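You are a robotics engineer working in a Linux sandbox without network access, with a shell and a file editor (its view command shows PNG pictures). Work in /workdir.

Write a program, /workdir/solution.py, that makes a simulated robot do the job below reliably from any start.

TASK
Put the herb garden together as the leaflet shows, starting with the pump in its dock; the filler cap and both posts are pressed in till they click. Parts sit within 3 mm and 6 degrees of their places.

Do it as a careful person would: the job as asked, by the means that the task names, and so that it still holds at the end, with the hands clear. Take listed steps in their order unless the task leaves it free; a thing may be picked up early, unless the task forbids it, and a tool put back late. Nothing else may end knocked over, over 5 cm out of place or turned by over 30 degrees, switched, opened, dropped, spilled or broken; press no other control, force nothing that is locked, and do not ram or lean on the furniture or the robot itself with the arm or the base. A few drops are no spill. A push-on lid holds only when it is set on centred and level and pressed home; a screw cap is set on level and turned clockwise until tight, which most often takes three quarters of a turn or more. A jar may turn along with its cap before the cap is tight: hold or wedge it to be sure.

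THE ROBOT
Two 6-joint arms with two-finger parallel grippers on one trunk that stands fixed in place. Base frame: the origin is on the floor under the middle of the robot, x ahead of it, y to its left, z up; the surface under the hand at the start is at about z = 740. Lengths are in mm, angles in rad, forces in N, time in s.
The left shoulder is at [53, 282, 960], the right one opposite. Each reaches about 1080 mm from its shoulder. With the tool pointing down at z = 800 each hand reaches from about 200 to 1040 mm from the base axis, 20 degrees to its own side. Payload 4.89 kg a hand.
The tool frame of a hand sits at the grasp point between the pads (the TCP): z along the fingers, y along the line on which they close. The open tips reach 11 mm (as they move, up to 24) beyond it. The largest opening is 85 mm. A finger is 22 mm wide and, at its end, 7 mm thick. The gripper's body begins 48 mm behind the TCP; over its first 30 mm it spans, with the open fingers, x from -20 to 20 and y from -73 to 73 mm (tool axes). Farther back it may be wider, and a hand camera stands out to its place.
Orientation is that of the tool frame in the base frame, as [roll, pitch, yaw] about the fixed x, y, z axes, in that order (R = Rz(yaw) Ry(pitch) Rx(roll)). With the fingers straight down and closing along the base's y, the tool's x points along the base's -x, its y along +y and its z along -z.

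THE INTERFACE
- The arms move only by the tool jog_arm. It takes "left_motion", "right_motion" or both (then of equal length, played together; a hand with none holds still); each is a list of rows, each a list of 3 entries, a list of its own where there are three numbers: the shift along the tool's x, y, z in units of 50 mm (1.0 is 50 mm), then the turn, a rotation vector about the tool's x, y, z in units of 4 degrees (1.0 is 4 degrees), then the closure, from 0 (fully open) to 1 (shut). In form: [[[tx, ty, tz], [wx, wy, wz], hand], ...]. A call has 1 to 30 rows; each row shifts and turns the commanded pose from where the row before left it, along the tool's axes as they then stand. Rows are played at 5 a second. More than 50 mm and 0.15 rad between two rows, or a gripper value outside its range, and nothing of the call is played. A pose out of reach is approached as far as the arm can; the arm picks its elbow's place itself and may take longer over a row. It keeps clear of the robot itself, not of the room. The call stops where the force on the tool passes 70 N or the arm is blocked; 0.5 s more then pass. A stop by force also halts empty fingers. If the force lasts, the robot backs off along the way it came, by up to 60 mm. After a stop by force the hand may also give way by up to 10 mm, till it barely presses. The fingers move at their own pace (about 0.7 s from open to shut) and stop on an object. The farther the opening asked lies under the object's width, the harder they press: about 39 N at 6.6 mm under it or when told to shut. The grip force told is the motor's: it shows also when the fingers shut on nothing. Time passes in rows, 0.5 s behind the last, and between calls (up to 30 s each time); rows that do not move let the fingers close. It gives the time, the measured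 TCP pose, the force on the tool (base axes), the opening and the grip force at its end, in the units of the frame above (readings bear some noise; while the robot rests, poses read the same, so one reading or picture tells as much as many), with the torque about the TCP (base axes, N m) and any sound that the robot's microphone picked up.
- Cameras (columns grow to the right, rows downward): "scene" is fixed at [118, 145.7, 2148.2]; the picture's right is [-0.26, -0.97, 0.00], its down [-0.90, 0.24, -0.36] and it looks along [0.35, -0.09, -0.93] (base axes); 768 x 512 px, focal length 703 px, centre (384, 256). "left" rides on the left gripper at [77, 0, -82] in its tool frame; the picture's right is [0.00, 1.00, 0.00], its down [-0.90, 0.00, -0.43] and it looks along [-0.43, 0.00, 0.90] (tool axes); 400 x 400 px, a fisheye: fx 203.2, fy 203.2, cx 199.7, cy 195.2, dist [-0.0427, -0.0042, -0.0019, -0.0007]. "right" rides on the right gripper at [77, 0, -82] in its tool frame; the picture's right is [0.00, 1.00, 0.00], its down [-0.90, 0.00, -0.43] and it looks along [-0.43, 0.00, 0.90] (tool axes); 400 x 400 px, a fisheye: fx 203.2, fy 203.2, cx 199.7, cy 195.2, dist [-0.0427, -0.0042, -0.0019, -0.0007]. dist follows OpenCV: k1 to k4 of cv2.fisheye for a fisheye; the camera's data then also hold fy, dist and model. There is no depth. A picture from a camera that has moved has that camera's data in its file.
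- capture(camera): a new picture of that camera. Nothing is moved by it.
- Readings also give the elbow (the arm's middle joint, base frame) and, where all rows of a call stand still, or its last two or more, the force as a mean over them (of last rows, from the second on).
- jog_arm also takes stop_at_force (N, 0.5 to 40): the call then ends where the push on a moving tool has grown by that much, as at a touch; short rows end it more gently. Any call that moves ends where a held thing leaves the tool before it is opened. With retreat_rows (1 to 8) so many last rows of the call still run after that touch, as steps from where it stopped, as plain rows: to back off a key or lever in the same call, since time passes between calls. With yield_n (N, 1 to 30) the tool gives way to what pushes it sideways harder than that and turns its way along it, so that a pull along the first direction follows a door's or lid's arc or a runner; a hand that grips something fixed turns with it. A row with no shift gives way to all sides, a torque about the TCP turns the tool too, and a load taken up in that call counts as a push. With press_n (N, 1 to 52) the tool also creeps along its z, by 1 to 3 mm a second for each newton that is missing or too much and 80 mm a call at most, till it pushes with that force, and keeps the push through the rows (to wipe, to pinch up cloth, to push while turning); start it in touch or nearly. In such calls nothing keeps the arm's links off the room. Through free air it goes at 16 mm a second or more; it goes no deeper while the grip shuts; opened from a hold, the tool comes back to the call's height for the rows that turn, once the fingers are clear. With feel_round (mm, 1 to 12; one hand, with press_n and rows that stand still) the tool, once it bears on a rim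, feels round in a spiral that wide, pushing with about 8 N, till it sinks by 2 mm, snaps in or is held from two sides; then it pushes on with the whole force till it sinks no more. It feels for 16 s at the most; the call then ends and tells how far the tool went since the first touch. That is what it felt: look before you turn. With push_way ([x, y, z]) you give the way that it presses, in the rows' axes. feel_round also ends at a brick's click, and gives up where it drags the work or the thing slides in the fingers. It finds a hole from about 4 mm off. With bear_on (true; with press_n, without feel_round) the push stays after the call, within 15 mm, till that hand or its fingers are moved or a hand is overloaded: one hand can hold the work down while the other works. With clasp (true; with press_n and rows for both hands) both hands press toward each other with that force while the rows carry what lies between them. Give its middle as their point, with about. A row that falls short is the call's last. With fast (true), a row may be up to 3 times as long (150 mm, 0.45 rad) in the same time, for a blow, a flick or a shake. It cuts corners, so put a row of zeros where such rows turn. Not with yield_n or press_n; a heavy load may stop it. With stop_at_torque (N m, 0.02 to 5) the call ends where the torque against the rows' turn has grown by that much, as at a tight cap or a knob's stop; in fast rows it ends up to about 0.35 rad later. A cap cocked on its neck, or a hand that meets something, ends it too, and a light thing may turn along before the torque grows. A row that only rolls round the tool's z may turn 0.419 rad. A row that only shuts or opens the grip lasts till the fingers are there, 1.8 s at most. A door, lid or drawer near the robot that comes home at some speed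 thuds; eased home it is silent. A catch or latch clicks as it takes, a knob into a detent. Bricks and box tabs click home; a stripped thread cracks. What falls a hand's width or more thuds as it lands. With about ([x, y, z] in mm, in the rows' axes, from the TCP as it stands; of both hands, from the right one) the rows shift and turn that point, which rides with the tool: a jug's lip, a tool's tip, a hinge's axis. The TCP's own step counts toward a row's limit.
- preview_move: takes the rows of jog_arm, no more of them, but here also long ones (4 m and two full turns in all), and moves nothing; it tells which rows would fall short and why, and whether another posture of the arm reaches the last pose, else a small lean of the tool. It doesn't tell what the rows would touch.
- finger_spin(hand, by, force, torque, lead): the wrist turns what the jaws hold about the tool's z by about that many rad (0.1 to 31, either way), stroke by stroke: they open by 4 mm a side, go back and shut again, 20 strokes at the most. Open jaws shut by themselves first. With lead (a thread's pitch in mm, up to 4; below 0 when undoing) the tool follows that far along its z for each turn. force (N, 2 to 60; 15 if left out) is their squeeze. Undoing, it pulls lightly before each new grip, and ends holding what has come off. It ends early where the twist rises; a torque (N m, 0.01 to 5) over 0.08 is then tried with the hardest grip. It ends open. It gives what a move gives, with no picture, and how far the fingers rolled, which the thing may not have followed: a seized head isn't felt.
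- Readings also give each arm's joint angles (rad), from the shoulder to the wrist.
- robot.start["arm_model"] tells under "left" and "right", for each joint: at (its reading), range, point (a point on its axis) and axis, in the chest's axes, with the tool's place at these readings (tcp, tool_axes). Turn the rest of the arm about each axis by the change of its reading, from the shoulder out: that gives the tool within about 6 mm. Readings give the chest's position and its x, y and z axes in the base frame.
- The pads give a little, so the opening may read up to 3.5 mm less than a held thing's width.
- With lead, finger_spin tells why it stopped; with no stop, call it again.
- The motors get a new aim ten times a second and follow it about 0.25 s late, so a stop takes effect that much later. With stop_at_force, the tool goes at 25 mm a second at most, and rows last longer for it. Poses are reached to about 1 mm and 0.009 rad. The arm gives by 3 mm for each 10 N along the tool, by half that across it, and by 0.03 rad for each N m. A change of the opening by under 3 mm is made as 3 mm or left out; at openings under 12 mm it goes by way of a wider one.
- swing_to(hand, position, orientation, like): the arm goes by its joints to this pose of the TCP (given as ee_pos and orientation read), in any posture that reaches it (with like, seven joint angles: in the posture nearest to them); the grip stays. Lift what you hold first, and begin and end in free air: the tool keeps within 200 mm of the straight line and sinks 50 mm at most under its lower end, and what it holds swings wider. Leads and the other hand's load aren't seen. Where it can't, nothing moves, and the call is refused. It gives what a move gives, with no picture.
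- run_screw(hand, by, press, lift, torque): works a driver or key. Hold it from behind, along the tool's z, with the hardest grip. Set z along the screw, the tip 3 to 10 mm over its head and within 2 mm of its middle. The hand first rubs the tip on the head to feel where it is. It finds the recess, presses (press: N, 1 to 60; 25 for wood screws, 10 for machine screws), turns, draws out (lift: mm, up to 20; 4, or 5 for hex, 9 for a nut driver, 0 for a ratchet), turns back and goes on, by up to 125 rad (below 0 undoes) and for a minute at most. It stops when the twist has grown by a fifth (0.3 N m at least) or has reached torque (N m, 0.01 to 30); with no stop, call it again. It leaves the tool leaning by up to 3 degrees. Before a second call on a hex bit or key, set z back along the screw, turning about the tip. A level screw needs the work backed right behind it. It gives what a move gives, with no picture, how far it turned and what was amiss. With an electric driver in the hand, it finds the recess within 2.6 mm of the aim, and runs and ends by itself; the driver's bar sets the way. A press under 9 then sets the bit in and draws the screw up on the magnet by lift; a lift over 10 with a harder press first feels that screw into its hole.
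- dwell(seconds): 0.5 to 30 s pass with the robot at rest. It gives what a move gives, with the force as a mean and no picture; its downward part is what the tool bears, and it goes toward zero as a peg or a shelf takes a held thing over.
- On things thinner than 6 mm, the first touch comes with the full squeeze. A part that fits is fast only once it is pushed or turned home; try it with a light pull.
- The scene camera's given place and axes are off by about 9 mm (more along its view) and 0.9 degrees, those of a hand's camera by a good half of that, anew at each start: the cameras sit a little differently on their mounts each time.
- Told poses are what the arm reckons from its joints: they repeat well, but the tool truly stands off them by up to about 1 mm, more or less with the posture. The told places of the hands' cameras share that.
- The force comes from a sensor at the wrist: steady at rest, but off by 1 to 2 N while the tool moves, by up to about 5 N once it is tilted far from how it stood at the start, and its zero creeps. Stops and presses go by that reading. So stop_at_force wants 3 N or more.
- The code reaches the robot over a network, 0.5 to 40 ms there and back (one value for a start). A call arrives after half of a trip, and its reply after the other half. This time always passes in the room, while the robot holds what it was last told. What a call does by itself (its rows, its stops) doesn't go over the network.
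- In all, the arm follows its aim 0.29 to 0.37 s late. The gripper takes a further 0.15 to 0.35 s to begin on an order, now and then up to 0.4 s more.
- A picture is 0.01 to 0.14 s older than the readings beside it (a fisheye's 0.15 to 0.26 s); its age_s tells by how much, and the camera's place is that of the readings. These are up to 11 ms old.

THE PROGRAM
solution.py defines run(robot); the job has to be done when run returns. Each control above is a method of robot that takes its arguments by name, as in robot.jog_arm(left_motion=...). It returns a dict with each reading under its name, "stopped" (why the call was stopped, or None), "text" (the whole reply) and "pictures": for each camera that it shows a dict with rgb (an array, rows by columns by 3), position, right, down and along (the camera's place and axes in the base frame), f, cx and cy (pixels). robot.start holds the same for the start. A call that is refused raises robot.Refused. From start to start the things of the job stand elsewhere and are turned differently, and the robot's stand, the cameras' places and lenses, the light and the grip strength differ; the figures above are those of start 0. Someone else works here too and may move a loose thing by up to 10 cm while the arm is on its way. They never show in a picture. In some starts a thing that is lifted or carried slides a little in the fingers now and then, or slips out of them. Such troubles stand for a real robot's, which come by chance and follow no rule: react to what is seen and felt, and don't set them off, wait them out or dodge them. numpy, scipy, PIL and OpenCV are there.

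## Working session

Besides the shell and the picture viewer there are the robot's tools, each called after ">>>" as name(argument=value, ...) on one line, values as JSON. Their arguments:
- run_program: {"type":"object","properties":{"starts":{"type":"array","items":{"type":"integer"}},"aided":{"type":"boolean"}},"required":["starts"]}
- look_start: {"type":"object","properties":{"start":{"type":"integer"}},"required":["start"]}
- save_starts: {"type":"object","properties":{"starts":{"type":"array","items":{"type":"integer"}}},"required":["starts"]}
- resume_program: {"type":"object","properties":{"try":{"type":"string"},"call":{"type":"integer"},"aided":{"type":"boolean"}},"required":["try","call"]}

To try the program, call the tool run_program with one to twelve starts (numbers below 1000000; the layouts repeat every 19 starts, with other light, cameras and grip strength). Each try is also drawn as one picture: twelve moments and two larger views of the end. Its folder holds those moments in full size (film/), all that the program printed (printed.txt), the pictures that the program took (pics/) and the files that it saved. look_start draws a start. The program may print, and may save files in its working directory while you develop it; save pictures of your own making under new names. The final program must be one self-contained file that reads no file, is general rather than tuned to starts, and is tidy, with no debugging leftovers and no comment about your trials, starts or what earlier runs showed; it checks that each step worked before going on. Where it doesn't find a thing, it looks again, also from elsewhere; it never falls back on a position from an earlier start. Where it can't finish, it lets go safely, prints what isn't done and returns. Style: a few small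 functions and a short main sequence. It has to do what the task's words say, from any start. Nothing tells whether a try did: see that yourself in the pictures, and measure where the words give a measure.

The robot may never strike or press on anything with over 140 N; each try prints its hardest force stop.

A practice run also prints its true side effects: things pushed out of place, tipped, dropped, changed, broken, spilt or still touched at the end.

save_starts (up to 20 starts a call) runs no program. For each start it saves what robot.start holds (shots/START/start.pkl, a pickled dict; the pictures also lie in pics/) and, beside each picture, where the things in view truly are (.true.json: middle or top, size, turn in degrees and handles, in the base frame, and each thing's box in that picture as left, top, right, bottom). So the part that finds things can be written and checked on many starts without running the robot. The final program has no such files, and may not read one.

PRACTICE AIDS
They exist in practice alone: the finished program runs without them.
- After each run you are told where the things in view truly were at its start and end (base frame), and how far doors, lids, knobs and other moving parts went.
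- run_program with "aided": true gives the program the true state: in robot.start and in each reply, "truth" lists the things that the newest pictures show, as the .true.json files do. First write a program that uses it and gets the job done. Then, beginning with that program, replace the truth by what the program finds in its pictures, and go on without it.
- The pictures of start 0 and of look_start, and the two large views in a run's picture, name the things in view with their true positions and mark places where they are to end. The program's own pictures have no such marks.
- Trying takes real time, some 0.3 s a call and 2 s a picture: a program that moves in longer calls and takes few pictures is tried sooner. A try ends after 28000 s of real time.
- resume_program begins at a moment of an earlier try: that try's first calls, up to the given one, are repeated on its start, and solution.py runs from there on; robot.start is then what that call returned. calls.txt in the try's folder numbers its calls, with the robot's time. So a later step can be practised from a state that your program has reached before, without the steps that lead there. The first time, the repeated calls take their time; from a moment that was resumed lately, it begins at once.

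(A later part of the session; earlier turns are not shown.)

>>> run_program(starts=[700,701,702,703,704,705,706,707,708,709])

```text
start 700: the program ran to its end; ended at 1096 s after 407 calls; force stops 0; side effects: none; picture: runs/027_start700/film.png
truly, at the start (base frame, mm): water pump middle [580.0, 525.0, 769.0], turned 1.0 degrees; grow deck middle [713.0, 355.0, 760.0], turned 1.0 degrees; grow basket middle [613.0, -157.0, 768.0], turned 31.0 degrees; peat pellet middle [595.0, -227.0, 771.0], turned -97.0 degrees; sprout dome middle [583.0, -310.0, 761.0], turned -45.0 degrees; grow basket middle [676.0, -162.0, 768.0], turned -89.0 degrees; peat pellet middle [676.0, -225.0, 771.0], turned -14.0 degrees; sprout dome middle [671.0, -286.0, 761.0], turned 8.0 degrees; grow basket middle [737.0, -161.0, 768.0], turned 92.0 degrees; peat pellet middle [756.0, -275.0, 771.0], turned -39.0 degrees; sprout dome middle [759.0, -336.0, 761.0], turned -89.0 degrees; grow basket middle [824.0, -132.0, 768.0], turned 12.0 degrees; peat pellet middle [842.0, -223.0, 771.0], turned -91.0 degrees; sprout dome middle [848.0, -325.0, 761.0], turned -168.0 degrees; float stick middle [720.0, 528.0, 784.0], turned -89.0 degrees; light bar middle [710.0, 474.0, 752.0], turned 1.0 degrees
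truly, at the end (base frame, mm): grow deck middle [744.0, 86.0, 816.0], turned -90.0 degrees; grow basket middle [766.0, 170.0, 801.0], turned 51.0 degrees; peat pellet middle [765.0, 169.0, 807.0], turned -57.0 degrees; sprout dome middle [765.0, 170.0, 833.0], turned 16.0 degrees; grow basket middle [767.0, 114.0, 801.0], turned -69.0 degrees; peat pellet middle [766.0, 113.0, 807.0], turned 44.0 degrees; sprout dome middle [767.0, 114.0, 833.0], turned 140.0 degrees; grow basket middle [766.0, 59.0, 801.0], turned 131.0 degrees; peat pellet middle [767.0, 58.0, 807.0], turned 62.0 degrees; sprout dome middle [766.0, 59.0, 833.0], turned 95.0 degrees; grow basket middle [766.0, 2.0, 801.0], turned 103.0 degrees; peat pellet middle [766.0, 2.0, 807.0], turned -22.0 degrees; sprout dome middle [765.0, 2.0, 833.0], turned -40.0 degrees; float stick middle [709.0, 187.0, 808.0], turned -99.0 degrees; light bar middle [766.0, 86.0, 971.0], turned -90.0 degrees; filler cap middle [708.0, -14.0, 819.0], turned -149.0 degrees

start 701: the program ran to its end; ended at 1152 s after 417 calls; force stops 0; side effects: none; picture: runs/027_start701/film.png
truly, at the start (base frame, mm): water pump middle [627.0, 423.0, 769.0], turned 2.0 degrees; grow deck middle [762.0, 255.0, 760.0], turned 2.0 degrees; grow basket middle [635.0, -253.0, 768.0], turned -5.0 degrees; peat pellet middle [601.0, -364.0, 771.0], turned 172.0 degrees; sprout dome middle [639.0, -445.0, 761.0], turned -89.0 degrees; grow basket middle [716.0, -268.0, 768.0], turned -89.0 degrees; peat pellet middle [718.0, -356.0, 771.0], turned -89.0 degrees; sprout dome middle [719.0, -444.0, 761.0], turned -89.0 degrees; grow basket middle [796.0, -267.0, 768.0], turned -89.0 degrees; peat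 pellet middle [759.0, -381.0, 771.0], turned -177.0 degrees; sprout dome middle [802.0, -466.0, 761.0], turned -110.0 degrees; grow basket middle [885.0, -238.0, 768.0], turned 56.0 degrees; peat pellet middle [805.0, -392.0, 771.0], turned -34.0 degrees; sprout dome middle [883.0, -417.0, 761.0], turned -38.0 degrees; float stick middle [771.0, 444.0, 784.0], turned -7.0 degrees; light bar middle [759.0, 373.0, 752.0], turned 2.0 degrees
truly, at the end (base frame, mm): grow deck middle [795.0, -14.0, 816.0], turned -90.0 degrees; grow basket middle [818.0, 69.0, 801.0], turned 35.0 degrees; peat pellet middle [817.0, 69.0, 807.0], turned -127.0 degrees; sprout dome middle [818.0, 69.0, 833.0], turned -6.0 degrees; grow basket middle [817.0, 15.0, 801.0], turned -28.0 degrees; peat pellet middle [817.0, 15.0, 807.0], turned -25.0 degrees; sprout dome middle [816.0, 15.0, 833.0], turned 19.0 degrees; grow basket middle [817.0, -42.0, 801.0], turned -39.0 degrees; peat pellet middle [817.0, -43.0, 807.0], turned -107.0 degrees; sprout dome middle [816.0, -41.0, 833.0], turned 74.0 degrees; grow basket middle [817.0, -98.0, 801.0], turned 116.0 degrees; peat pellet middle [818.0, -99.0, 807.0], turned 67.0 degrees; sprout dome middle [817.0, -98.0, 833.0], turned 116.0 degrees; float stick middle [760.0, 87.0, 808.0], turned -7.0 degrees; light bar middle [817.0, -15.0, 971.0], turned -90.0 degrees; filler cap middle [759.0, -113.0, 819.0], turned -80.0 degrees

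start 702: the program ran to its end; ended at 1136 s after 418 calls; force stops 0; side effects: none; picture: runs/027_start702/film.png
truly, at the start (base frame, mm): water pump middle [620.0, 511.0, 769.0], turned -1.0 degrees; grow deck middle [749.0, 337.0, 760.0], turned -1.0 degrees; grow basket middle [611.0, -300.0, 768.0], turned 38.0 degrees; peat pellet middle [578.0, -229.0, 767.0], turned -55.0 degrees; sprout dome middle [640.0, -379.0, 761.0], turned -90.0 degrees; grow basket middle [713.0, -223.0, 768.0], turned -143.0 degrees; peat pellet middle [831.0, -278.0, 771.0], turned -7.0 degrees; sprout dome middle [764.0, -322.0, 761.0], turned 18.0 degrees; grow basket middle [786.0, -186.0, 768.0], turned 27.0 degrees; peat pellet middle [859.0, -233.0, 771.0], turned 158.0 degrees; sprout dome middle [798.0, -389.0, 761.0], turned -87.0 degrees; grow basket middle [876.0, -171.0, 768.0], turned 22.0 degrees; peat pellet middle [880.0, -291.0, 771.0], turned -90.0 degrees; sprout dome middle [880.0, -379.0, 761.0], turned -90.0 degrees; float stick middle [760.0, 509.0, 784.0], turned -91.0 degrees; light bar middle [750.0, 456.0, 752.0], turned -1.0 degrees
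truly, at the end (base frame, mm): grow deck middle [795.0, 36.0, 816.0], turned -90.0 degrees; grow basket middle [817.0, 120.0, 801.0], turned 89.0 degrees; peat pellet middle [815.0, 120.0, 807.0], turned -15.0 degrees; sprout dome middle [817.0, 121.0, 833.0], turned -19.0 degrees; grow basket middle [817.0, 64.0, 801.0], turned -102.0 degrees; peat pellet middle [816.0, 64.0, 807.0], turned 23.0 degrees; sprout dome middle [816.0, 64.0, 833.0], turned 83.0 degrees; grow basket middle [817.0, 8.0, 801.0], turned 56.0 degrees; peat pellet middle [816.0, 8.0, 807.0], turned -132.0 degrees; sprout dome middle [816.0, 8.0, 833.0], turned 72.0 degrees; grow basket middle [817.0, -47.0, 801.0], turned 32.0 degrees; peat pellet middle [817.0, -47.0, 807.0], turned -20.0 degrees; sprout dome middle [817.0, -47.0, 833.0], turned 37.0 degrees; float stick middle [759.0, 137.0, 808.0], turned -100.0 degrees; light bar middle [817.0, 36.0, 971.0], turned -90.0 degrees; filler cap middle [758.0, -63.0, 819.0], turned -151.0 degrees

start 703: the program ran to its end; ended at 1029 s after 400 calls; force stops 0; side effects: none; picture: runs/027_start703/film.png
truly, at the start (base frame, mm): water pump middle [565.0, 415.0, 769.0], turned 3.0 degrees; grow deck middle [702.0, 249.0, 760.0], turned 3.0 degrees; grow basket middle [571.0, -220.0, 768.0], turned 114.0 degrees; peat pellet middle [597.0, -336.0, 771.0], turned -92.0 degrees; sprout dome middle [594.0, -424.0, 761.0], turned -92.0 degrees; grow basket middle [680.0, -251.0, 768.0], turned -92.0 degrees; peat pellet middle [677.0, -339.0, 771.0], turned -92.0 degrees; sprout dome middle [674.0, -427.0, 761.0], turned -92.0 degrees; grow basket middle [753.0, -270.0, 768.0], turned 92.0 degrees; peat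 pellet middle [727.0, -351.0, 771.0], turned 152.0 degrees; sprout dome middle [754.0, -429.0, 761.0], turned -92.0 degrees; grow basket middle [818.0, -233.0, 768.0], turned -51.0 degrees; peat pellet middle [841.0, -372.0, 771.0], turned -104.0 degrees; sprout dome middle [837.0, -448.0, 761.0], turned -111.0 degrees; float stick middle [704.0, 421.0, 784.0], turned -87.0 degrees; light bar middle [697.0, 367.0, 752.0], turned 3.0 degrees
truly, at the end (base frame, mm): grow deck middle [745.0, -14.0, 816.0], turned -90.0 degrees; grow basket middle [767.0, 70.0, 801.0], turned 144.0 degrees; peat pellet middle [767.0, 69.0, 807.0], turned -31.0 degrees; sprout dome middle [767.0, 70.0, 833.0], turned -10.0 degrees; grow basket middle [767.0, 14.0, 801.0], turned -33.0 degrees; peat pellet middle [767.0, 15.0, 807.0], turned -18.0 degrees; sprout dome middle [767.0, 14.0, 833.0], turned 46.0 degrees; grow basket middle [767.0, -42.0, 801.0], turned 141.0 degrees; peat pellet middle [768.0, -41.0, 807.0], turned -138.0 degrees; sprout dome middle [767.0, -42.0, 833.0], turned 158.0 degrees; grow basket middle [767.0, -98.0, 801.0], turned 49.0 degrees; peat pellet middle [768.0, -97.0, 807.0], turned -23.0 degrees; sprout dome middle [767.0, -98.0, 833.0], turned 23.0 degrees; float stick middle [709.0, 86.0, 808.0], turned -101.0 degrees; light bar middle [767.0, -14.0, 971.0], turned -90.0 degrees; filler cap middle [708.0, -113.0, 819.0], turned -158.0 degrees

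start 704: the program ran to its end; ended at 1154 s after 430 calls; force stops 0; side effects: none; picture: runs/027_start704/film.png
truly, at the start (base frame, mm): water pump middle [684.0, 446.0, 769.0], turned -2.0 degrees; grow deck middle [809.0, 271.0, 760.0], turned -2.0 degrees; grow basket middle [707.0, -240.0, 768.0], turned -44.0 degrees; peat pellet middle [660.0, -361.0, 771.0], turned 46.0 degrees; sprout dome middle [663.0, -428.0, 761.0], turned -18.0 degrees; grow basket middle [777.0, -254.0, 768.0], turned -93.0 degrees; peat pellet middle [807.0, -328.0, 771.0], turned 50.0 degrees; sprout dome middle [767.0, -430.0, 761.0], turned -93.0 degrees; grow basket middle [856.0, -258.0, 768.0], turned -93.0 degrees; peat pellet middle [852.0, -346.0, 771.0], turned -93.0 degrees; sprout dome middle [834.0, -432.0, 761.0], turned -171.0 degrees; grow basket middle [927.0, -244.0, 768.0], turned 73.0 degrees; peat pellet middle [902.0, -353.0, 771.0], turned -95.0 degrees; sprout dome middle [926.0, -439.0, 761.0], turned -93.0 degrees; float stick middle [856.0, 442.0, 784.0], turned -6.0 degrees; light bar middle [812.0, 390.0, 752.0], turned -2.0 degrees
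truly, at the end (base frame, mm): grow deck middle [845.0, -13.0, 816.0], turned -90.0 degrees; grow basket middle [867.0, 72.0, 801.0], turned -3.0 degrees; peat pellet middle [867.0, 73.0, 807.0], turned 95.0 degrees; sprout dome middle [867.0, 72.0, 833.0], turned 32.0 degrees; grow basket middle [866.0, 15.0, 801.0], turned -43.0 degrees; peat pellet middle [866.0, 16.0, 807.0], turned 110.0 degrees; sprout dome middle [866.0, 16.0, 833.0], turned -5.0 degrees; grow basket middle [866.0, -40.0, 801.0], turned -44.0 degrees; peat pellet middle [867.0, -42.0, 807.0], turned -33.0 degrees; sprout dome middle [866.0, -40.0, 833.0], turned -58.0 degrees; grow basket middle [867.0, -96.0, 801.0], turned 123.0 degrees; peat pellet middle [866.0, -97.0, 807.0], turned -46.0 degrees; sprout dome middle [866.0, -96.0, 833.0], turned 38.0 degrees; float stick middle [808.0, 88.0, 808.0], turned -17.0 degrees; light bar middle [867.0, -12.0, 971.0], turned -90.0 degrees; filler cap middle [809.0, -113.0, 819.0], turned -173.0 degrees

start 705: the program ran to its end; ended at 1658 s after 582 calls; force stops 0; side effects: none; picture: runs/027_start705/film.png
truly, at the start (base frame, mm): water pump middle [717.0, 366.0, 769.0], turned 1.0 degrees; grow deck middle [851.0, 198.0, 760.0], turned 1.0 degrees; grow basket middle [724.0, -273.0, 768.0], turned 58.0 degrees; peat pellet middle [790.0, -377.0, 771.0], turned -108.0 degrees; sprout dome middle [740.0, -445.0, 761.0], turned 127.0 degrees; grow basket middle [835.0, -290.0, 768.0], turned -90.0 degrees; peat pellet middle [911.0, -335.0, 771.0], turned -104.0 degrees; sprout dome middle [843.0, -491.0, 761.0], turned 156.0 degrees; grow basket middle [920.0, -261.0, 768.0], turned 106.0 degrees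; peat pellet middle [881.0, -406.0, 771.0], turned 139.0 degrees; sprout dome middle [914.0, -466.0, 761.0], turned -90.0 degrees; grow basket middle [995.0, -290.0, 768.0], turned -90.0 degrees; peat pellet middle [970.0, -392.0, 771.0], turned -96.0 degrees; sprout dome middle [994.0, -466.0, 761.0], turned -90.0 degrees; float stick middle [857.0, 370.0, 784.0], turned -89.0 degrees; light bar middle [848.0, 317.0, 752.0], turned 1.0 degrees
truly, at the end (base frame, mm): grow deck middle [896.0, -63.0, 816.0], turned -90.0 degrees; grow basket middle [919.0, 20.0, 801.0], turned 98.0 degrees; peat pellet middle [917.0, 21.0, 807.0], turned -48.0 degrees; sprout dome middle [919.0, 21.0, 833.0], turned -121.0 degrees; grow basket middle [918.0, -34.0, 801.0], turned -39.0 degrees; peat pellet middle [919.0, -91.0, 807.0], turned -64.0 degrees; sprout dome middle [918.0, -34.0, 833.0], turned -70.0 degrees; grow basket middle [919.0, -91.0, 801.0], turned 87.0 degrees; peat pellet middle [918.0, -35.0, 807.0], turned -171.0 degrees; sprout dome middle [919.0, -91.0, 833.0], turned -14.0 degrees; grow basket middle [917.0, -147.0, 801.0], turned -51.0 degrees; peat pellet middle [916.0, -147.0, 807.0], turned -55.0 degrees; sprout dome middle [916.0, -147.0, 833.0], turned -3.0 degrees; float stick middle [860.0, 37.0, 808.0], turned -119.0 degrees; light bar middle [918.0, -64.0, 971.0], turned -90.0 degrees; filler cap middle [860.0, -163.0, 819.0], turned -71.0 degrees
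Looking again, as the fingers did not get the dome.
Looking again, as the dome slipped out of the fingers.
Looking again, as the left arm did not get through.
Looking again, as the light bar slipped out of the fingers.

start 706: the program ran to its end; ended at 1088 s after 403 calls; force stops 0; side effects: none; picture: runs/027_start706/film.png
truly, at the start (base frame, mm): water pump middle [555.0, 526.0, 769.0], turned -1.0 degrees; grow deck middle [683.0, 352.0, 760.0], turned -1.0 degrees; grow basket middle [591.0, -200.0, 768.0], turned -108.0 degrees; peat pellet middle [556.0, -273.0, 771.0], turned -159.0 degrees; sprout dome middle [625.0, -269.0, 761.0], turned -164.0 degrees; grow basket middle [661.0, -191.0, 768.0], turned 130.0 degrees; peat pellet middle [690.0, -258.0, 771.0], turned -70.0 degrees; sprout dome middle [665.0, -339.0, 761.0], turned -87.0 degrees; grow basket middle [801.0, -191.0, 768.0], turned -1.0 degrees; peat pellet middle [740.0, -273.0, 771.0], turned -176.0 degrees; sprout dome middle [756.0, -360.0, 761.0], turned -68.0 degrees; grow basket middle [812.0, -121.0, 768.0], turned 94.0 degrees; peat pellet middle [819.0, -242.0, 771.0], turned -87.0 degrees; sprout dome middle [825.0, -330.0, 761.0], turned -87.0 degrees; float stick middle [722.0, 516.0, 784.0], turned -89.0 degrees; light bar middle [685.0, 471.0, 752.0], turned -1.0 degrees
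truly, at the end (base frame, mm): grow deck middle [745.0, 86.0, 816.0], turned -90.0 degrees; grow basket middle [767.0, 170.0, 801.0], turned -78.0 degrees; peat pellet middle [765.0, 170.0, 807.0], turned -100.0 degrees; sprout dome middle [766.0, 170.0, 833.0], turned -92.0 degrees; grow basket middle [767.0, 115.0, 801.0], turned -180.0 degrees; peat pellet middle [768.0, 114.0, 807.0], turned 1.0 degrees; sprout dome middle [767.0, 114.0, 833.0], turned 53.0 degrees; grow basket middle [766.0, 59.0, 801.0], turned 99.0 degrees; peat pellet middle [766.0, 58.0, 807.0], turned -81.0 degrees; sprout dome middle [766.0, 59.0, 833.0], turned 150.0 degrees; grow basket middle [767.0, 2.0, 801.0], turned 104.0 degrees; peat pellet middle [767.0, 1.0, 807.0], turned -17.0 degrees; sprout dome middle [766.0, 2.0, 833.0], turned 66.0 degrees; float stick middle [708.0, 186.0, 808.0], turned -109.0 degrees; light bar middle [767.0, 87.0, 971.0], turned -90.0 degrees; filler cap middle [708.0, -13.0, 819.0], turned -170.0 degrees

start 707: the program ran to its end; ended at 1047 s after 402 calls; force stops 0; side effects: none; picture: runs/027_start707/film.png
truly, at the start (base frame, mm): water pump middle [605.0, 340.0, 769.0], turned 4.0 degrees; grow deck middle [745.0, 177.0, 760.0], turned 4.0 degrees; grow basket middle [624.0, -392.0, 768.0], turned -118.0 degrees; peat pellet middle [659.0, -468.0, 771.0], turned 79.0 degrees; sprout dome middle [640.0, -529.0, 761.0], turned -90.0 degrees; grow basket middle [735.0, -329.0, 768.0], turned -81.0 degrees; peat pellet middle [756.0, -463.0, 771.0], turned 173.0 degrees; sprout dome middle [720.0, -529.0, 761.0], turned -90.0 degrees; grow basket middle [800.0, -353.0, 768.0], turned -90.0 degrees; peat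 pellet middle [824.0, -440.0, 771.0], turned -143.0 degrees; sprout dome middle [800.0, -529.0, 761.0], turned -90.0 degrees; grow basket middle [864.0, -319.0, 768.0], turned -165.0 degrees; peat pellet middle [882.0, -415.0, 771.0], turned -27.0 degrees; sprout dome middle [880.0, -529.0, 761.0], turned -90.0 degrees; float stick middle [770.0, 356.0, 784.0], turned -113.0 degrees; light bar middle [738.0, 296.0, 752.0], turned 4.0 degrees
truly, at the end (base frame, mm): grow deck middle [796.0, -113.0, 816.0], turned -90.0 degrees; grow basket middle [818.0, -29.0, 801.0], turned -69.0 degrees; peat pellet middle [819.0, -29.0, 807.0], turned 149.0 degrees; sprout dome middle [818.0, -29.0, 833.0], turned 0.0 degrees; grow basket middle [820.0, -85.0, 801.0], turned 18.0 degrees; peat pellet middle [820.0, -86.0, 807.0], turned -127.0 degrees; sprout dome middle [820.0, -86.0, 833.0], turned 44.0 degrees; grow basket middle [819.0, -141.0, 801.0], turned -150.0 degrees; peat pellet middle [818.0, -140.0, 807.0], turned -73.0 degrees; sprout dome middle [818.0, -140.0, 833.0], turned 141.0 degrees; grow basket middle [818.0, -197.0, 801.0], turned -55.0 degrees; peat pellet middle [818.0, -197.0, 807.0], turned 43.0 degrees; sprout dome middle [818.0, -197.0, 833.0], turned 42.0 degrees; float stick middle [761.0, -13.0, 808.0], turned -133.0 degrees; light bar middle [819.0, -113.0, 971.0], turned -90.0 degrees; filler cap middle [760.0, -213.0, 819.0], turned -46.0 degrees

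start 708: the program ran to its end; ended at 1215 s after 441 calls; force stops 0; side effects: none; picture: runs/027_start708/film.png
truly, at the start (base frame, mm): water pump middle [710.0, 372.0, 769.0], turned 5.0 degrees; grow deck middle [855.0, 213.0, 760.0], turned 5.0 degrees; grow basket middle [725.0, -356.0, 768.0], turned -27.0 degrees; peat pellet middle [753.0, -432.0, 771.0], turned -81.0 degrees; sprout dome middle [741.0, -500.0, 761.0], turned -84.0 degrees; grow basket middle [814.0, -293.0, 768.0], turned -62.0 degrees; peat pellet middle [811.0, -403.0, 771.0], turned -84.0 degrees; sprout dome middle [820.0, -491.0, 761.0], turned -84.0 degrees; grow basket middle [881.0, -307.0, 768.0], turned -84.0 degrees; peat pellet middle [856.0, -369.0, 771.0], turned -93.0 degrees; sprout dome middle [888.0, -477.0, 761.0], turned -119.0 degrees; grow basket middle [960.0, -299.0, 768.0], turned -84.0 degrees; peat pellet middle [939.0, -359.0, 771.0], turned -43.0 degrees; sprout dome middle [971.0, -453.0, 761.0], turned -150.0 degrees; float stick middle [875.0, 386.0, 784.0], turned -151.0 degrees; light bar middle [844.0, 331.0, 752.0], turned 5.0 degrees
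truly, at the end (base frame, mm): grow deck middle [895.0, -64.0, 816.0], turned -90.0 degrees; grow basket middle [917.0, 20.0, 801.0], turned 23.0 degrees; peat pellet middle [919.0, 20.0, 807.0], turned -23.0 degrees; sprout dome middle [917.0, 21.0, 833.0], turned -15.0 degrees; grow basket middle [916.0, -36.0, 801.0], turned -13.0 degrees; peat pellet middle [916.0, -37.0, 807.0], turned -51.0 degrees; sprout dome middle [916.0, -36.0, 833.0], turned -15.0 degrees; grow basket middle [918.0, -92.0, 801.0], turned -63.0 degrees; peat pellet middle [919.0, -93.0, 807.0], turned -41.0 degrees; sprout dome middle [917.0, -92.0, 833.0], turned -21.0 degrees; grow basket middle [917.0, -149.0, 801.0], turned -64.0 degrees; peat pellet middle [916.0, -150.0, 807.0], turned 16.0 degrees; sprout dome middle [916.0, -149.0, 833.0], turned -68.0 degrees; float stick middle [858.0, 37.0, 808.0], turned 179.0 degrees; light bar middle [917.0, -63.0, 971.0], turned -90.0 degrees; filler cap middle [859.0, -164.0, 819.0], turned -75.0 degrees

start 709: the program ran to its end; ended at 1314 s after 463 calls; force stops 0; side effects: none; picture: runs/027_start709/film.png
truly, at the start (base frame, mm): water pump middle [724.0, 414.0, 769.0], turned 5.0 degrees; grow deck middle [868.0, 254.0, 760.0], turned 5.0 degrees; grow basket middle [738.0, -263.0, 768.0], turned 132.0 degrees; peat pellet middle [711.0, -334.0, 771.0], turned 153.0 degrees; sprout dome middle [726.0, -449.0, 761.0], turned 143.0 degrees; grow basket middle [813.0, -269.0, 768.0], turned -86.0 degrees; peat pellet middle [820.0, -357.0, 771.0], turned -86.0 degrees; sprout dome middle [827.0, -445.0, 761.0], turned -86.0 degrees; grow basket middle [893.0, -263.0, 768.0], turned -86.0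 degrees; peat pellet middle [867.0, -331.0, 771.0], turned -64.0 degrees; sprout dome middle [907.0, -439.0, 761.0], turned -86.0 degrees; grow basket middle [972.0, -245.0, 768.0], turned -40.0 degrees; peat pellet middle [932.0, -381.0, 771.0], turned -118.0 degrees; sprout dome middle [987.0, -432.0, 761.0], turned -86.0 degrees; float stick middle [864.0, 426.0, 784.0], turned -85.0 degrees; light bar middle [858.0, 372.0, 752.0], turned 5.0 degrees
truly, at the end (base frame, mm): grow deck middle [896.0, -13.0, 816.0], turned -90.0 degrees; grow basket middle [917.0, 72.0, 801.0], turned 152.0 degrees; peat pellet middle [918.0, 73.0, 807.0], turned -165.0 degrees; sprout dome middle [917.0, 73.0, 833.0], turned -167.0 degrees; grow basket middle [918.0, 16.0, 801.0], turned -34.0 degrees; peat pellet middle [919.0, 16.0, 807.0], turned -46.0 degrees; sprout dome middle [918.0, 15.0, 833.0], turned -11.0 degrees; grow basket middle [918.0, -41.0, 801.0], turned -65.0 degrees; peat pellet middle [918.0, -40.0, 807.0], turned -23.0 degrees; sprout dome middle [918.0, -41.0, 833.0], turned 26.0 degrees; grow basket middle [918.0, -97.0, 801.0], turned 1.0 degrees; peat pellet middle [918.0, -98.0, 807.0], turned -50.0 degrees; sprout dome middle [918.0, -97.0, 833.0], turned 34.0 degrees; float stick middle [860.0, 88.0, 808.0], turned -110.0 degrees; light bar middle [918.0, -13.0, 971.0], turned -90.0 degrees; filler cap middle [860.0, -113.0, 819.0], turned -65.0 degrees
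```

```bash
cd /workdir && cmp solution.py tmp/final_027.py && echo same && wc solution.py && ls runs | tail -12 && ls runs/027_start705
```

```text
same
 1472  9770 76170 solution.py
026_start616
026_start618
027_start700
027_start701
027_start702
027_start703
027_start704
027_start705
027_start706
027_start707
027_start708
027_start709
calls.txt
film
film.png
pics
printed.txt
solution.py
```

```bash
cd /workdir && sed -n 1,420p solution.py
```

```text
"""Puts the herb garden together with the two hands and their cameras. Lengths in mm, angles in degrees."""
from collections import Counter
from contextlib import suppress
from copy import copy
from dataclasses import dataclass, field, replace
from functools import cache

import cv2
import numpy as np
from numpy.linalg import inv, norm
from scipy.ndimage import gaussian_filter1d, map_coordinates
from scipy.spatial.transform import Rotation


class Trouble(Exception):
    """A step did not work out."""


# ---------------------------------------------------------------- poses

def frame(x=0, y=0, z=0, yaw=0, pitch=0, roll=0):
    """A 4 x 4 pose, or a stack of them where the arguments are arrays."""
    values = np.stack(np.broadcast_arrays(x, y, z, yaw, pitch, roll), -1).astype(float)
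    flat = values.reshape(-1, 6)
    poses = np.tile(np.eye(4), (len(flat), 1, 1))
    poses[:, :3, :3] = Rotation.from_euler('ZYX', flat[:, 3:], degrees=True).as_matrix()
    poses[:, :3, 3] = flat[:, :3]
    return poses.reshape(values.shape[:-1] + (4, 4))


def numbers(pose):
    """The arguments of frame that give this pose."""
    (xx, _, _), (xy, _, _), (xz, yz, zz) = pose[:3, :3]
    return np.r_[pose[:3, 3], np.degrees([np.arctan2(xy, xx), np.arctan2(-xz, np.hypot(xx, xy)), np.arctan2(yz, zz)])]


def carry(pose, points):
    """Points given in a pose's own frame, in the frame around it."""
    return points @ np.swapaxes(pose[..., :3, :3], -1, -2) + pose[..., None, :3, 3]


def unit(vectors):
    return vectors / (norm(vectors, axis=-1, keepdims=True) + 1e-9)


def gap(a, b):
    return norm(a[:3, 3] - b[:3, 3])


def angle(a, b):
    """The angle between unit vectors."""
    return np.degrees(np.arccos((a * b).sum(-1).clip(-1, 1)))


def raised(poses, by):
    return frame(z=by) @ poses


def combinations(*axes):
    return [axis.ravel() for axis in np.meshgrid(*axes)]


UP = np.array([0., 0., 1.])
DOWN = frame(pitch=180)  # a tool with its fingers straight down and its camera toward the robot

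RANDOM = np.random.default_rng(0)

# ---------------------------------------------------------------- seeing

UNSEEN, GREEN, WHITE, BLUE, RED, DARK, BLACK, GREY, WARM, BROWN, PALE = range(-1, 10)


def tints(rgb):
    """One map for each colour, bright where the picture has that colour."""
    r, g, b = rgb
    green = g - (r + b) / 2
    dark = -90 * np.log(np.maximum(r, b) + 30)
    grey = -90 * np.log(g + 30) - 300 * np.hypot(r - b - 0.2 * g, 2 * (r + b - 2.04 * g)) / (g + 3)  # dark, with little colour
    warm = 300 * (r - g - 1) / (g + 20)
    brown = np.minimum(warm, 42 - 0.75 * r + 370 * (b - 0.57 * g) / (g + 20))  # darker and duller than wood
    pale = 3 * np.minimum.reduce([g - b, g - r + 15, 0.17 * g - green]) + 0.6 * g
    return np.stack([green, np.minimum(r, b), (b - r) / 2, (r - g) / 2, dark, dark, grey, warm, brown, pale])


def passes(rgb):
    """One map for each colour: 1 where the picture may have that colour, 0 where not, and less where it clearly has another."""
    r, g, b = rgb
    maps = np.ones((PALE + 1, *r.shape))
    maps[BLACK] = np.where((g < 110) & (g < np.maximum(r, b) + 9) & (abs(r - b - 0.06 * g - 7) < 0.22 * g + 17), 1, -0.5)
    maps[GREY] = (g < 120) & (abs(r - b - 0.1 * g) < 0.28 * g + 8)
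    maps[BROWN] = (g < 130) & (b > 0.66 * g - 6) & (r > 1.11 * g - 3)
    maps[PALE] = (g < 200) & (r < 1.45 * g + 3) & (r > 0.78 * g - 3)
    return maps


def sample(maps, colours, pixels, order=1):
    return map_coordinates(maps, np.broadcast_arrays(colours, pixels[..., 1], pixels[..., 0]), order=order, cval=np.nan)


def edges(colour, rings, hole=False, screen=(0, 0), core=(0, 0), density=1):
    """Points on the edges of a solid (or hole) whose corners lie in these level rings.

    A row holds the point, the normals of the two faces that meet there, the solid's colour, and twice a height
    and a radius: of a disc that may screen it from view, and of a core of its own colour, against which it does not show."""
    around, upward = np.roll(rings, -1, 1) - rings, np.diff(rings, axis=0)
    walls = unit(np.cross(around[:-1], upward)) * (-1 if hole else 1)
    lid = np.broadcast_to(UP, walls[:1].shape)
    faces = np.concatenate([-lid, walls, lid])
    groups = [(rings, around, faces[:-1], faces[1:]), (rings[:-1], upward, np.roll(walls, 1, 1), walls)]
    rows = []
    for group in groups[:1 if hole else 2]:
        for start, run, a, b in zip(*(part.reshape(-1, 3) for part in group)):
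            count = int(density * norm(run) ** 0.6 / 1.6) + 1
            rows += [np.r_[start + run * (i + 0.5) / count, a, b, colour, screen, core] for i in range(count)]
    return np.array(rows)


def turned(colour, *profile, at=(0, 0), **options):
    """A round solid from pairs of height and radius."""
    turn = np.radians(np.arange(0, 360, 15))
    rings = [np.c_[at[0] + r * np.cos(turn), at[1] + r * np.sin(turn), 0 * turn + z] for z, r in profile]
    return edges(colour, np.array(rings), **options)


def block(colour, length, width, foot, top, at=(0, 0), **options):
    corners = np.array([[1, -1], [1, 1], [-1, 1], [-1, -1]]) * (length / 2, width / 2) + at
    return edges(colour, np.array([np.c_[corners, [z] * 4] for z in (foot, top)]), **options)


class View:
    """A picture of a hand's camera, with the hand itself blanked out."""

    def __init__(self, hand, picture):
        self.hand, self.pose, self.lens, self.box = hand, hand.pose, picture, None
        blank = np.full(picture['rgb'].shape[:2], 1, np.uint8)
        cv2.circle(blank, (round(picture['cx']), round(picture['cy'])), round(picture['f']), 0, -1)
        for *centre, radius in gripper(hand.width):
            seen = carry(inv(hand.mount), np.array([centre]))
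            size = picture['f'] * (radius + 4) / norm(seen)
            cv2.circle(blank, tuple(self.pixels(seen)[0].astype(int).tolist()), int(size), 1, -1)
        self.rgb = np.where(blank, np.nan, (picture['rgb'] * hand.gains).transpose(2, 0, 1))
        self.tints, self.passes = tints(self.rgb), passes(self.rgb)

    def camera(self):
        return self.pose @ self.hand.mount

    def pixels(self, points):
        """Where points given in the camera's frame show in the picture."""
        lens, aside = self.lens, norm(points[..., :2], axis=-1, keepdims=True) + 1e-9
        off_axis = np.minimum(np.arctan2(aside, points[..., 2:]), 1.4)
        bent = off_axis * np.polyval([*lens['dist'][::-1], 1], off_axis ** 2)
        return points[..., :2] * bent / aside * (lens['f'], lens['fy']) + (lens['cx'], lens['cy'])

    def project(self, points):
        return self.pixels(carry(inv(self.camera()), points))

    def without(self, clouds, box):
        """The same view, blind to these clouds of points and to what is behind the walls of an open box.

        The box is a frame in which its rim lies at z = 0, with x and y from -1 to 1."""
        view, blank = copy(self), np.zeros(self.rgb.shape[1:], np.uint8)
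        for points in clouds:
            cv2.fillConvexPoly(blank, cv2.convexHull(self.project(points).round().astype(np.int32)), 1)
        view.tints, view.box = np.where(blank, np.nan, self.tints), box
        return view

    def hidden(self, poses, i, points):
        """Which of the points, each given in the pose with its index, are behind a wall of the box."""
        if self.box is None:
            return False
        spots, eye = carry((inv(self.box) @ poses)[i], points[:, None])[:, 0], (inv(self.box) @ self.camera())[:3, 3]
        at_rim = spots + (eye - spots) * (spots[:, 2:] / (spots[:, 2:] - eye[2])).clip(0)
        return (abs(spots[:, :2]).max(1) < 1) != (abs(at_rim[:, :2]).max(1) < 1)

    def outline(self, shape, poses):
        """The shape's outline at each pose: the pose's index, the points, their outward directions and colours."""
        eyes = (inv(poses) @ self.camera())[:, :3, 3]
        points, a, b = shape[:, :3], shape[:, 3:6], shape[:, 6:9]
        facing_a, facing_b = (eyes @ n.T - (points * n).sum(1) for n in (a, b))
        i, k = np.nonzero(facing_a * facing_b < 0)
        sight = eyes[i] - points[k]
        share = (shape[k, 10] - points[k, 2]) / sight[:, 2]
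        shows = (share <= 0) | (norm(points[k, :2] + share[:, None] * sight[:, :2], axis=1) >= shape[k, 11])
        if shape[:, 13].any():
            shows &= norm(np.cross(points[k] - shape[k, 12:13] * UP, unit(sight)), axis=1) >= shape[k, 13]
        i, k = i[shows], k[shows]
        outward = unit(a[k] * abs(facing_b[i, k, None]) + b[k] * abs(facing_a[i, k, None]))
        return i, points[k], outward, np.where(self.hidden(poses, i, points[k]), UNSEEN, shape[k, 9])


def balance(views, points):
    """The gains of red, green and blue that make the white thing at these points look the same in any light."""
    colours = [sample(view.rgb, np.arange(3)[:, None], view.project(points)) for view in views]
    colour = np.nanmedian(np.hstack(colours), axis=1) / views[0].hand.gains
    return np.nan_to_num(colour[1] / colour * (1.04, 1, 0.93), nan=1)


def changes(before, after, height):
    """The places at that height where two pictures of the fixed camera differ."""
    old, new = (np.log(cv2.GaussianBlur(picture['rgb'] + 30., (0, 0), 1.5)) for picture in (before, after))
    differs = norm(new - old - np.median(new - old, (0, 1)), axis=2) > 0.15
    _, _, blobs, centres = cv2.connectedComponentsWithStats(cv2.dilate(differs.astype(np.uint8), np.ones((5, 5))))
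    aside = (centres - (after['cx'], after['cy']))[1:][blobs[1:, cv2.CC_STAT_AREA] > 60] / after['f']
    rays = after['along'] + aside @ [after['right'], after['down']]
    return after['position'] + rays * (height - after['position'][2]) / rays[:, 2:]


def match(shape, poses, views, probe=2.5):
    """For each pose, the share of the shape's outline that shows with the right colour inside."""
    hits, seen, whole = np.zeros((3, len(poses)))
    for view in views:
        i, points, outward, colours = view.outline(shape, poses)
        pairs = points[:, None] + outward[:, None] * np.array([[-probe], [probe]])
        pixels = view.pixels(carry((inv(view.camera()) @ poses)[i], pairs))
        inner, outer = sample(view.tints, colours[:, None], pixels).T
        contrast = np.minimum(np.tanh((inner - outer) / 18), sample(view.passes, colours, pixels[:, 0], 0))
        hits += np.bincount(i, np.nan_to_num(contrast), len(poses))
        seen += np.bincount(i, np.isfinite(contrast), len(poses))
        whole += np.bincount(i, minlength=len(poses))
    return hits / np.maximum(seen, whole * min(0.5, 1.7 / len(views)) + 1)


def trace(shape, pose, view, reach):
    """Outline points of the shape, the edges seen within reach (pixels) of them, and the directions across."""
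    _, points, outward, colours = view.outline(shape, pose[None])
    placed = inv(view.camera()) @ pose
    expected = view.pixels(carry(placed, points))
    across = unit(view.pixels(carry(placed, points + outward)) - expected)
    steps = np.arange(-reach - 1.5, reach + 1.6, 0.1)
    profiles = sample(view.tints, colours[:, None], expected[:, None] + across[:, None] * steps[:, None])
    slopes = np.nan_to_num(-10 * gaussian_filter1d(profiles, 7, axis=1, order=1, mode='nearest'))
    offsets = steps[slopes.argmax(1)]
    good = (abs(offsets) < reach) & (slopes.max(1) > 3) & np.isfinite(profiles).all(1)
    return points[good], (expected + across * offsets[:, None])[good], across[good]


def fit(shape, pose, views, spread, mount_spread=(0,) * 6, reaches=(4, 2.5, 1.5, 1.5)):
    """The pose at which the shape's outline lies on the edges in the views.

    The spreads tell how far the pose and the camera's mount may be off; the mount is corrected too."""
    scale = np.r_[spread, mount_spread, 0.4]
    free, hand = np.nonzero(scale)[0], views[-1].hand
    first, mount, shifts = pose, hand.mount, np.zeros(len(scale))

    def apply(values):
        shifts[free] = values * scale[free]
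        hand.mount = mount @ frame(*shifts[6:12])
        return frame(*shifts[:3]) @ first @ frame(0, 0, 0, *shifts[3:6])

    def misfit(values, traces):
        trial = apply(values)
        return np.concatenate([0.3 * values] + [
            ((view.pixels(carry(inv(view.camera()) @ trial, points)) - found) * across).sum(1) + shifts[12]
            for view, (points, found, across) in zip(views, traces)])

    values = np.zeros(len(free))
    for reach in reaches:
        traces = [trace(shape, pose, view, reach) for view in views]
        errors, step = misfit(values, traces), np.zeros(len(free))
        slopes = np.array([misfit(values + 0.01 * axis, traces) - errors for axis in np.eye(len(free))]) / 0.01
        for _ in range(25):
            weighted = slopes / (1 + ((errors + step @ slopes) / (0.25 * reach)) ** 2)
            step = -np.linalg.solve(weighted @ slopes.T, weighted @ errors)
        values += step
        pose = apply(values)
    return pose


def thinned(shape, count):
    return shape[RANDOM.permutation(len(shape))[:count]]


def peaks(shape, poses, views, probe, count, apart):
    """Those of the poses that match best, at some distance from one another."""
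    best = []
    for points, kept in ((thinned(shape, 70), max(3000, len(poses) // 8)), (thinned(shape, 350), len(poses))):
        scores = np.concatenate([match(points, poses[i:i + 1000], views, probe) for i in range(0, len(poses), 1000)])
        order = np.argsort(-scores)[:kept]
        poses, scores = poses[order], scores[order]
    while len(best) < count and scores.max() > 0:
        best.append(poses[scores.argmax()])
        scores[norm(poses[:, :3, 3] - best[-1][:3, 3], axis=1) < apart] = 0
    return best


def climb(shape, pose, views, spread):
    """A pose near the given one that matches better, found by ever finer random trials."""
    shape, middle = thinned(shape, 500), shape[:, :3].mean(0)
    for share in np.geomspace(1, 0.2, 8):
        shifts = np.vstack([np.zeros(6), RANDOM.normal(size=(120, 6)) * spread * share]).T
        trials = frame(*shifts[:3]) @ pose @ frame(*middle, *shifts[3:]) @ frame(*-middle)
        pose = trials[match(shape, trials, views, 1.5 + 0.7 * share * spread[0]).argmax()]
    return pose

# ---------------------------------------------------------------- the hands

def tip(opening):
    """How far the finger tips reach beyond the TCP."""
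    return np.sqrt(57.15 ** 2 - (opening / 2 - 5.4) ** 2) - 32.85


def gripper(opening):
    """Balls (centre and radius, in the tool's frame) that fill the fingers and the palm."""
    side, end = opening / 2, tip(opening)
    pads = [(x, side + 4, end - back, 4) for x in (-7, 0, 7) for back in (4, 12, 22, 33)]
    links = [(side + 7, end - 14), (side + 12, end - 27), (side + 17, end - 39), (side + 23, end - 51),
             (side + 7, end - 45), (side / 2 + 10, end / 2 - 61), (side / 2 + 42, end - 67),
             (side / 3 + 51, -53 - side / 2.3), (side / 6 + 58, -63 - side / 1.8)]
    palm = [(x, y, -82, 20) for x in (-19, 19) for y in (8, 26)]
    balls = np.array(pads + [(x, y, z, 8) for x in (-6, 6) for y, z in links] + palm)
    return np.vstack([balls, balls * (1, -1, 1, 1)])


class Hand:
    """One arm with its gripper and camera."""

    def __init__(self, robot, side):
        self.robot, self.side, self.out = robot, side, 1 if side == 'left' else -1
        self.read(robot.start)
        self.aim, self.opening = self.pose, 85
        self.held, self.hold, self.span = None, None, 0  # the thing in the fingers, its pose in the tool's frame, its width
        self.clicked = False
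        self.rest = frame(370, 400 * self.out, 1080) @ DOWN
        picture = robot.start['pictures'][side]
        camera = frame(*picture['position'])
        camera[:3, :3] = Rotation.from_matrix(np.c_[picture['right'], picture['down'], picture['along']]).as_matrix()
        self.mount, self.gains = inv(self.pose) @ camera, np.ones(3)

    def read(self, reply):
        roll, pitch, yaw = np.degrees(reply[self.side + '_orientation'])
        self.pose = frame(*reply[self.side + '_ee_pos'], yaw, pitch, roll)
        self.width, self.force = reply[self.side + '_grip_width'], np.array(reply[self.side + '_force'])
        self.reply = reply

    def play(self, poses, **options):
        """Runs through the poses, one a row, and tells whether the call was stopped."""
        rows = []
        for last, pose in zip([self.aim, *poses], poses):
            step = inv(last) @ pose
            turn = Rotation.from_matrix(step[:3, :3]).as_rotvec(degrees=True)
            rows.append([list(step[:3, 3] / 50), list(turn / 4), 1 - self.opening / 85])
        try:
            self.read(self.robot.jog_arm(**{self.side + '_motion': rows}, **options))
        except self.robot.Refused as refusal:
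            raise Trouble(f'the {self.side} arm refused to move: {refusal}') from refusal
        stopped, lag = self.reply['stopped'], numbers(inv(poses[-1]) @ self.pose)
        self.aim = poses[-1] @ frame(*lag * (1 if stopped or norm(lag) > 3 else 0.3))
        self.clicked |= 'snap' in str(self.reply.get('heard'))
        if self.held and ('left the tool' in str(stopped) or self.width < self.span - 7):
            thing, self.held = self.held, None
            thing.lost = self.pose @ self.hold
            raise Trouble(f'the {thing.kind.name} slipped out of the fingers')
        return stopped

    def posture(self, poses):
        """For tool poses: balls that fill the arm, the reach to spare, the arm's bearing and the wrist's twist."""
        shoulder, along = np.array([60, 420 * self.out, 960]), poses[:, :3, 2]
        wrist = poses[:, :3, 3] - 242 * along - shoulder
        bearing = np.arctan2(wrist[:, 1], wrist[:, 0]) + self.out * np.arcsin(134 / norm(wrist[:, :2], axis=1).clip(134))
        across = np.c_[-np.sin(bearing), np.cos(bearing), 0 * bearing]
        link = unit(np.cross(along, across))
        joint = wrist - 100 * link + 134 * self.out * across
        span = norm(joint, axis=1, keepdims=True)
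        ahead = (span ** 2 + 425 ** 2 - 392 ** 2) / (2 * span)
        elbow = unit(joint) * ahead + np.cross(unit(joint), across) * np.sqrt((425 ** 2 - ahead ** 2).clip(0))
        centres = [wrist + 130 * along, wrist + 65 * along, wrist, wrist - 100 * link, *np.linspace(joint, elbow, 6)]
        twist = np.arctan2(-(link * poses[:, :3, 1]).sum(1), -(link * poses[:, :3, 0]).sum(1))
        spare = np.minimum(817 - span[:, 0], norm(wrist[:, :2], axis=1) - 270)
        return np.stack(centres, 1) + shoulder, spare, np.degrees(bearing), np.degrees(twist)

    def angles(self, pose):
        """A tool pose as numbers, with the yaw counted within the wrist's travel."""
        values = numbers(pose @ DOWN)
        _, _, bearing, twist = self.posture(pose[None])
        values[3] += 360 * np.round((bearing[0] + twist[0] - values[3]) / 360)
        return values

    def path(self, stops, step):
        """Poses at even steps from the present aim through the stops."""
        corners, poses = [self.angles(pose) for pose in [self.aim, *stops]], []
        for a, b in zip(corners, corners[1:]):
            count = int(np.ceil(max(norm(b[:3] - a[:3]) / step, abs(b[3:] - a[3:]).sum() / 7.5)))
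            poses += list(frame(*np.linspace(a, b, count + 1).T) @ DOWN)[1:]
        return poses or [stops[-1]]

    def move(self, *stops):
        """Goes through the stops and comes to rest at the last."""
        for way in (stops, stops[-1:], stops[-1:]):
            poses = self.path(way, 25 if self.held else 40) + [stops[-1]] * 2
            for first in range(0, len(poses), 30):
                rows = poses[first:first + 30]
                if self.play(rows) or gap(self.pose, rows[-1]) > 20 or norm(self.force) > 14:
                    raise Trouble(f'the {self.side} arm did not get through')
            if gap(self.pose, stops[-1]) < 4:
                return
        raise Trouble(f'the {self.side} arm fell short')

    def creep(self, target, step, force):
        """Goes slowly toward the target and tells whether it touched something on the way."""
        poses = self.path([target], max(step, gap(self.aim, target) / 27))
        return bool(self.play(poses + [target] * 2, stop_at_force=force))

    def grip(self, opening):
        self.opening = min(opening, 85)
        self.play([self.aim])

    def look(self):
        return View(self, self.robot.capture(camera=self.side)['pictures'][self.side])


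# ---------------------------------------------------------------- the kit

TABLE, TRAY = 740, 744
ANY_TURN, HALF_TURN = np.arange(0, 360, 10), np.array([0, 180])
ANY_WAY = UPRIGHT, LYING, INVERTED = frame(pitch=[0, 90, 180])
LEANING = frame(roll=48)  # a flat part that is let go like this settles upright


@dataclass(eq=False)
class Grip:
```

View /workdir/runs/027_start705/film.png

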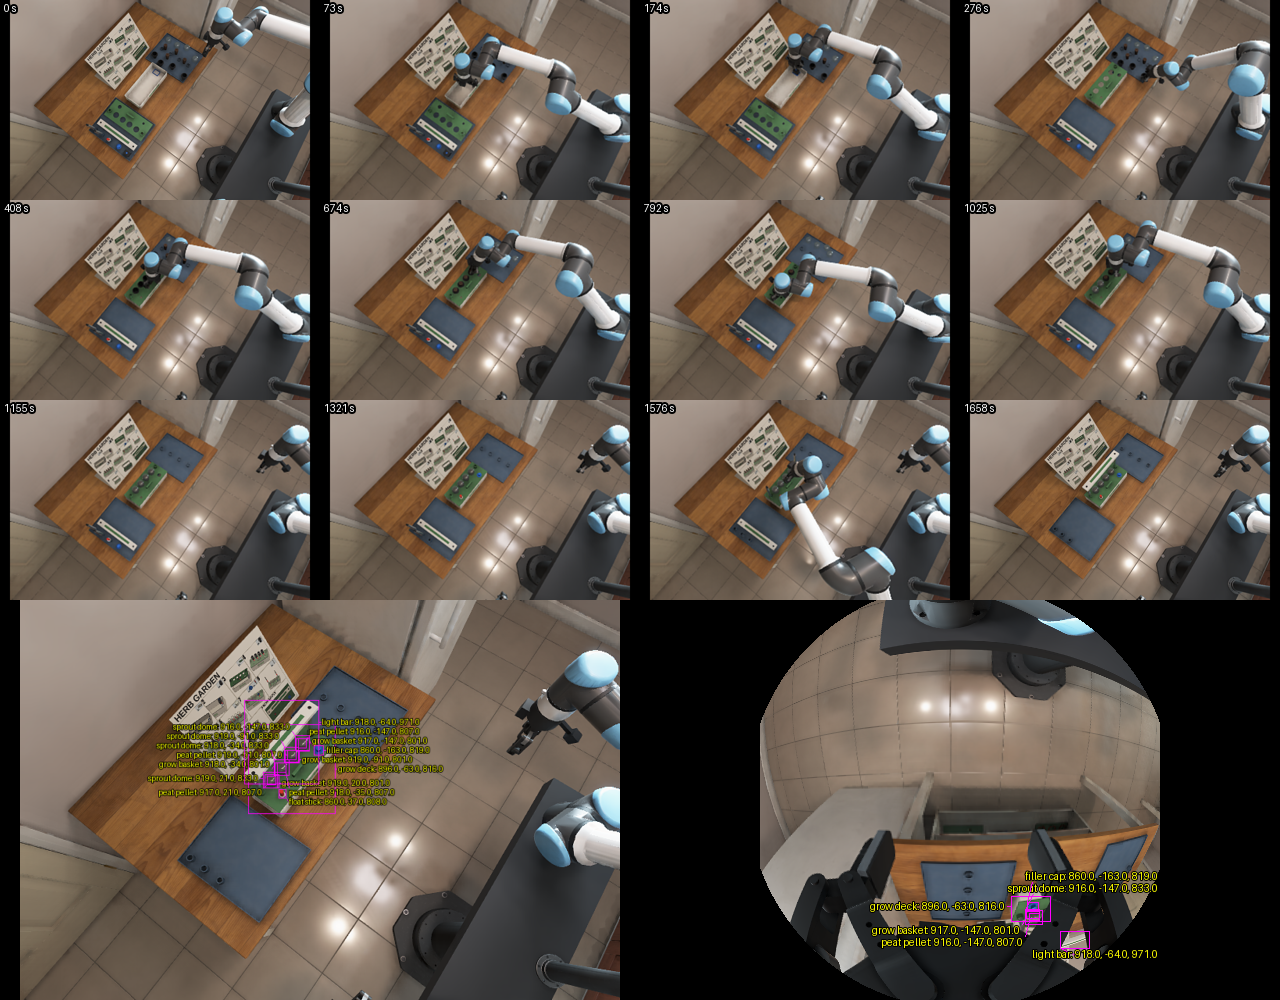

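```bash
cd /workdir && cat runs/027_start705/printed.txt; grep -n -i -E "stop|thud|left the" runs/027_start705/calls.txt | head -60; wc -l runs/027_start705/calls.txt
```

```text
Looking again, as the fingers did not get the dome.
Looking again, as the dome slipped out of the fingers.
Looking again, as the left arm did not get through.
Looking again, as the light bar slipped out of the fingers.
582 runs/027_start705/calls.txt
```

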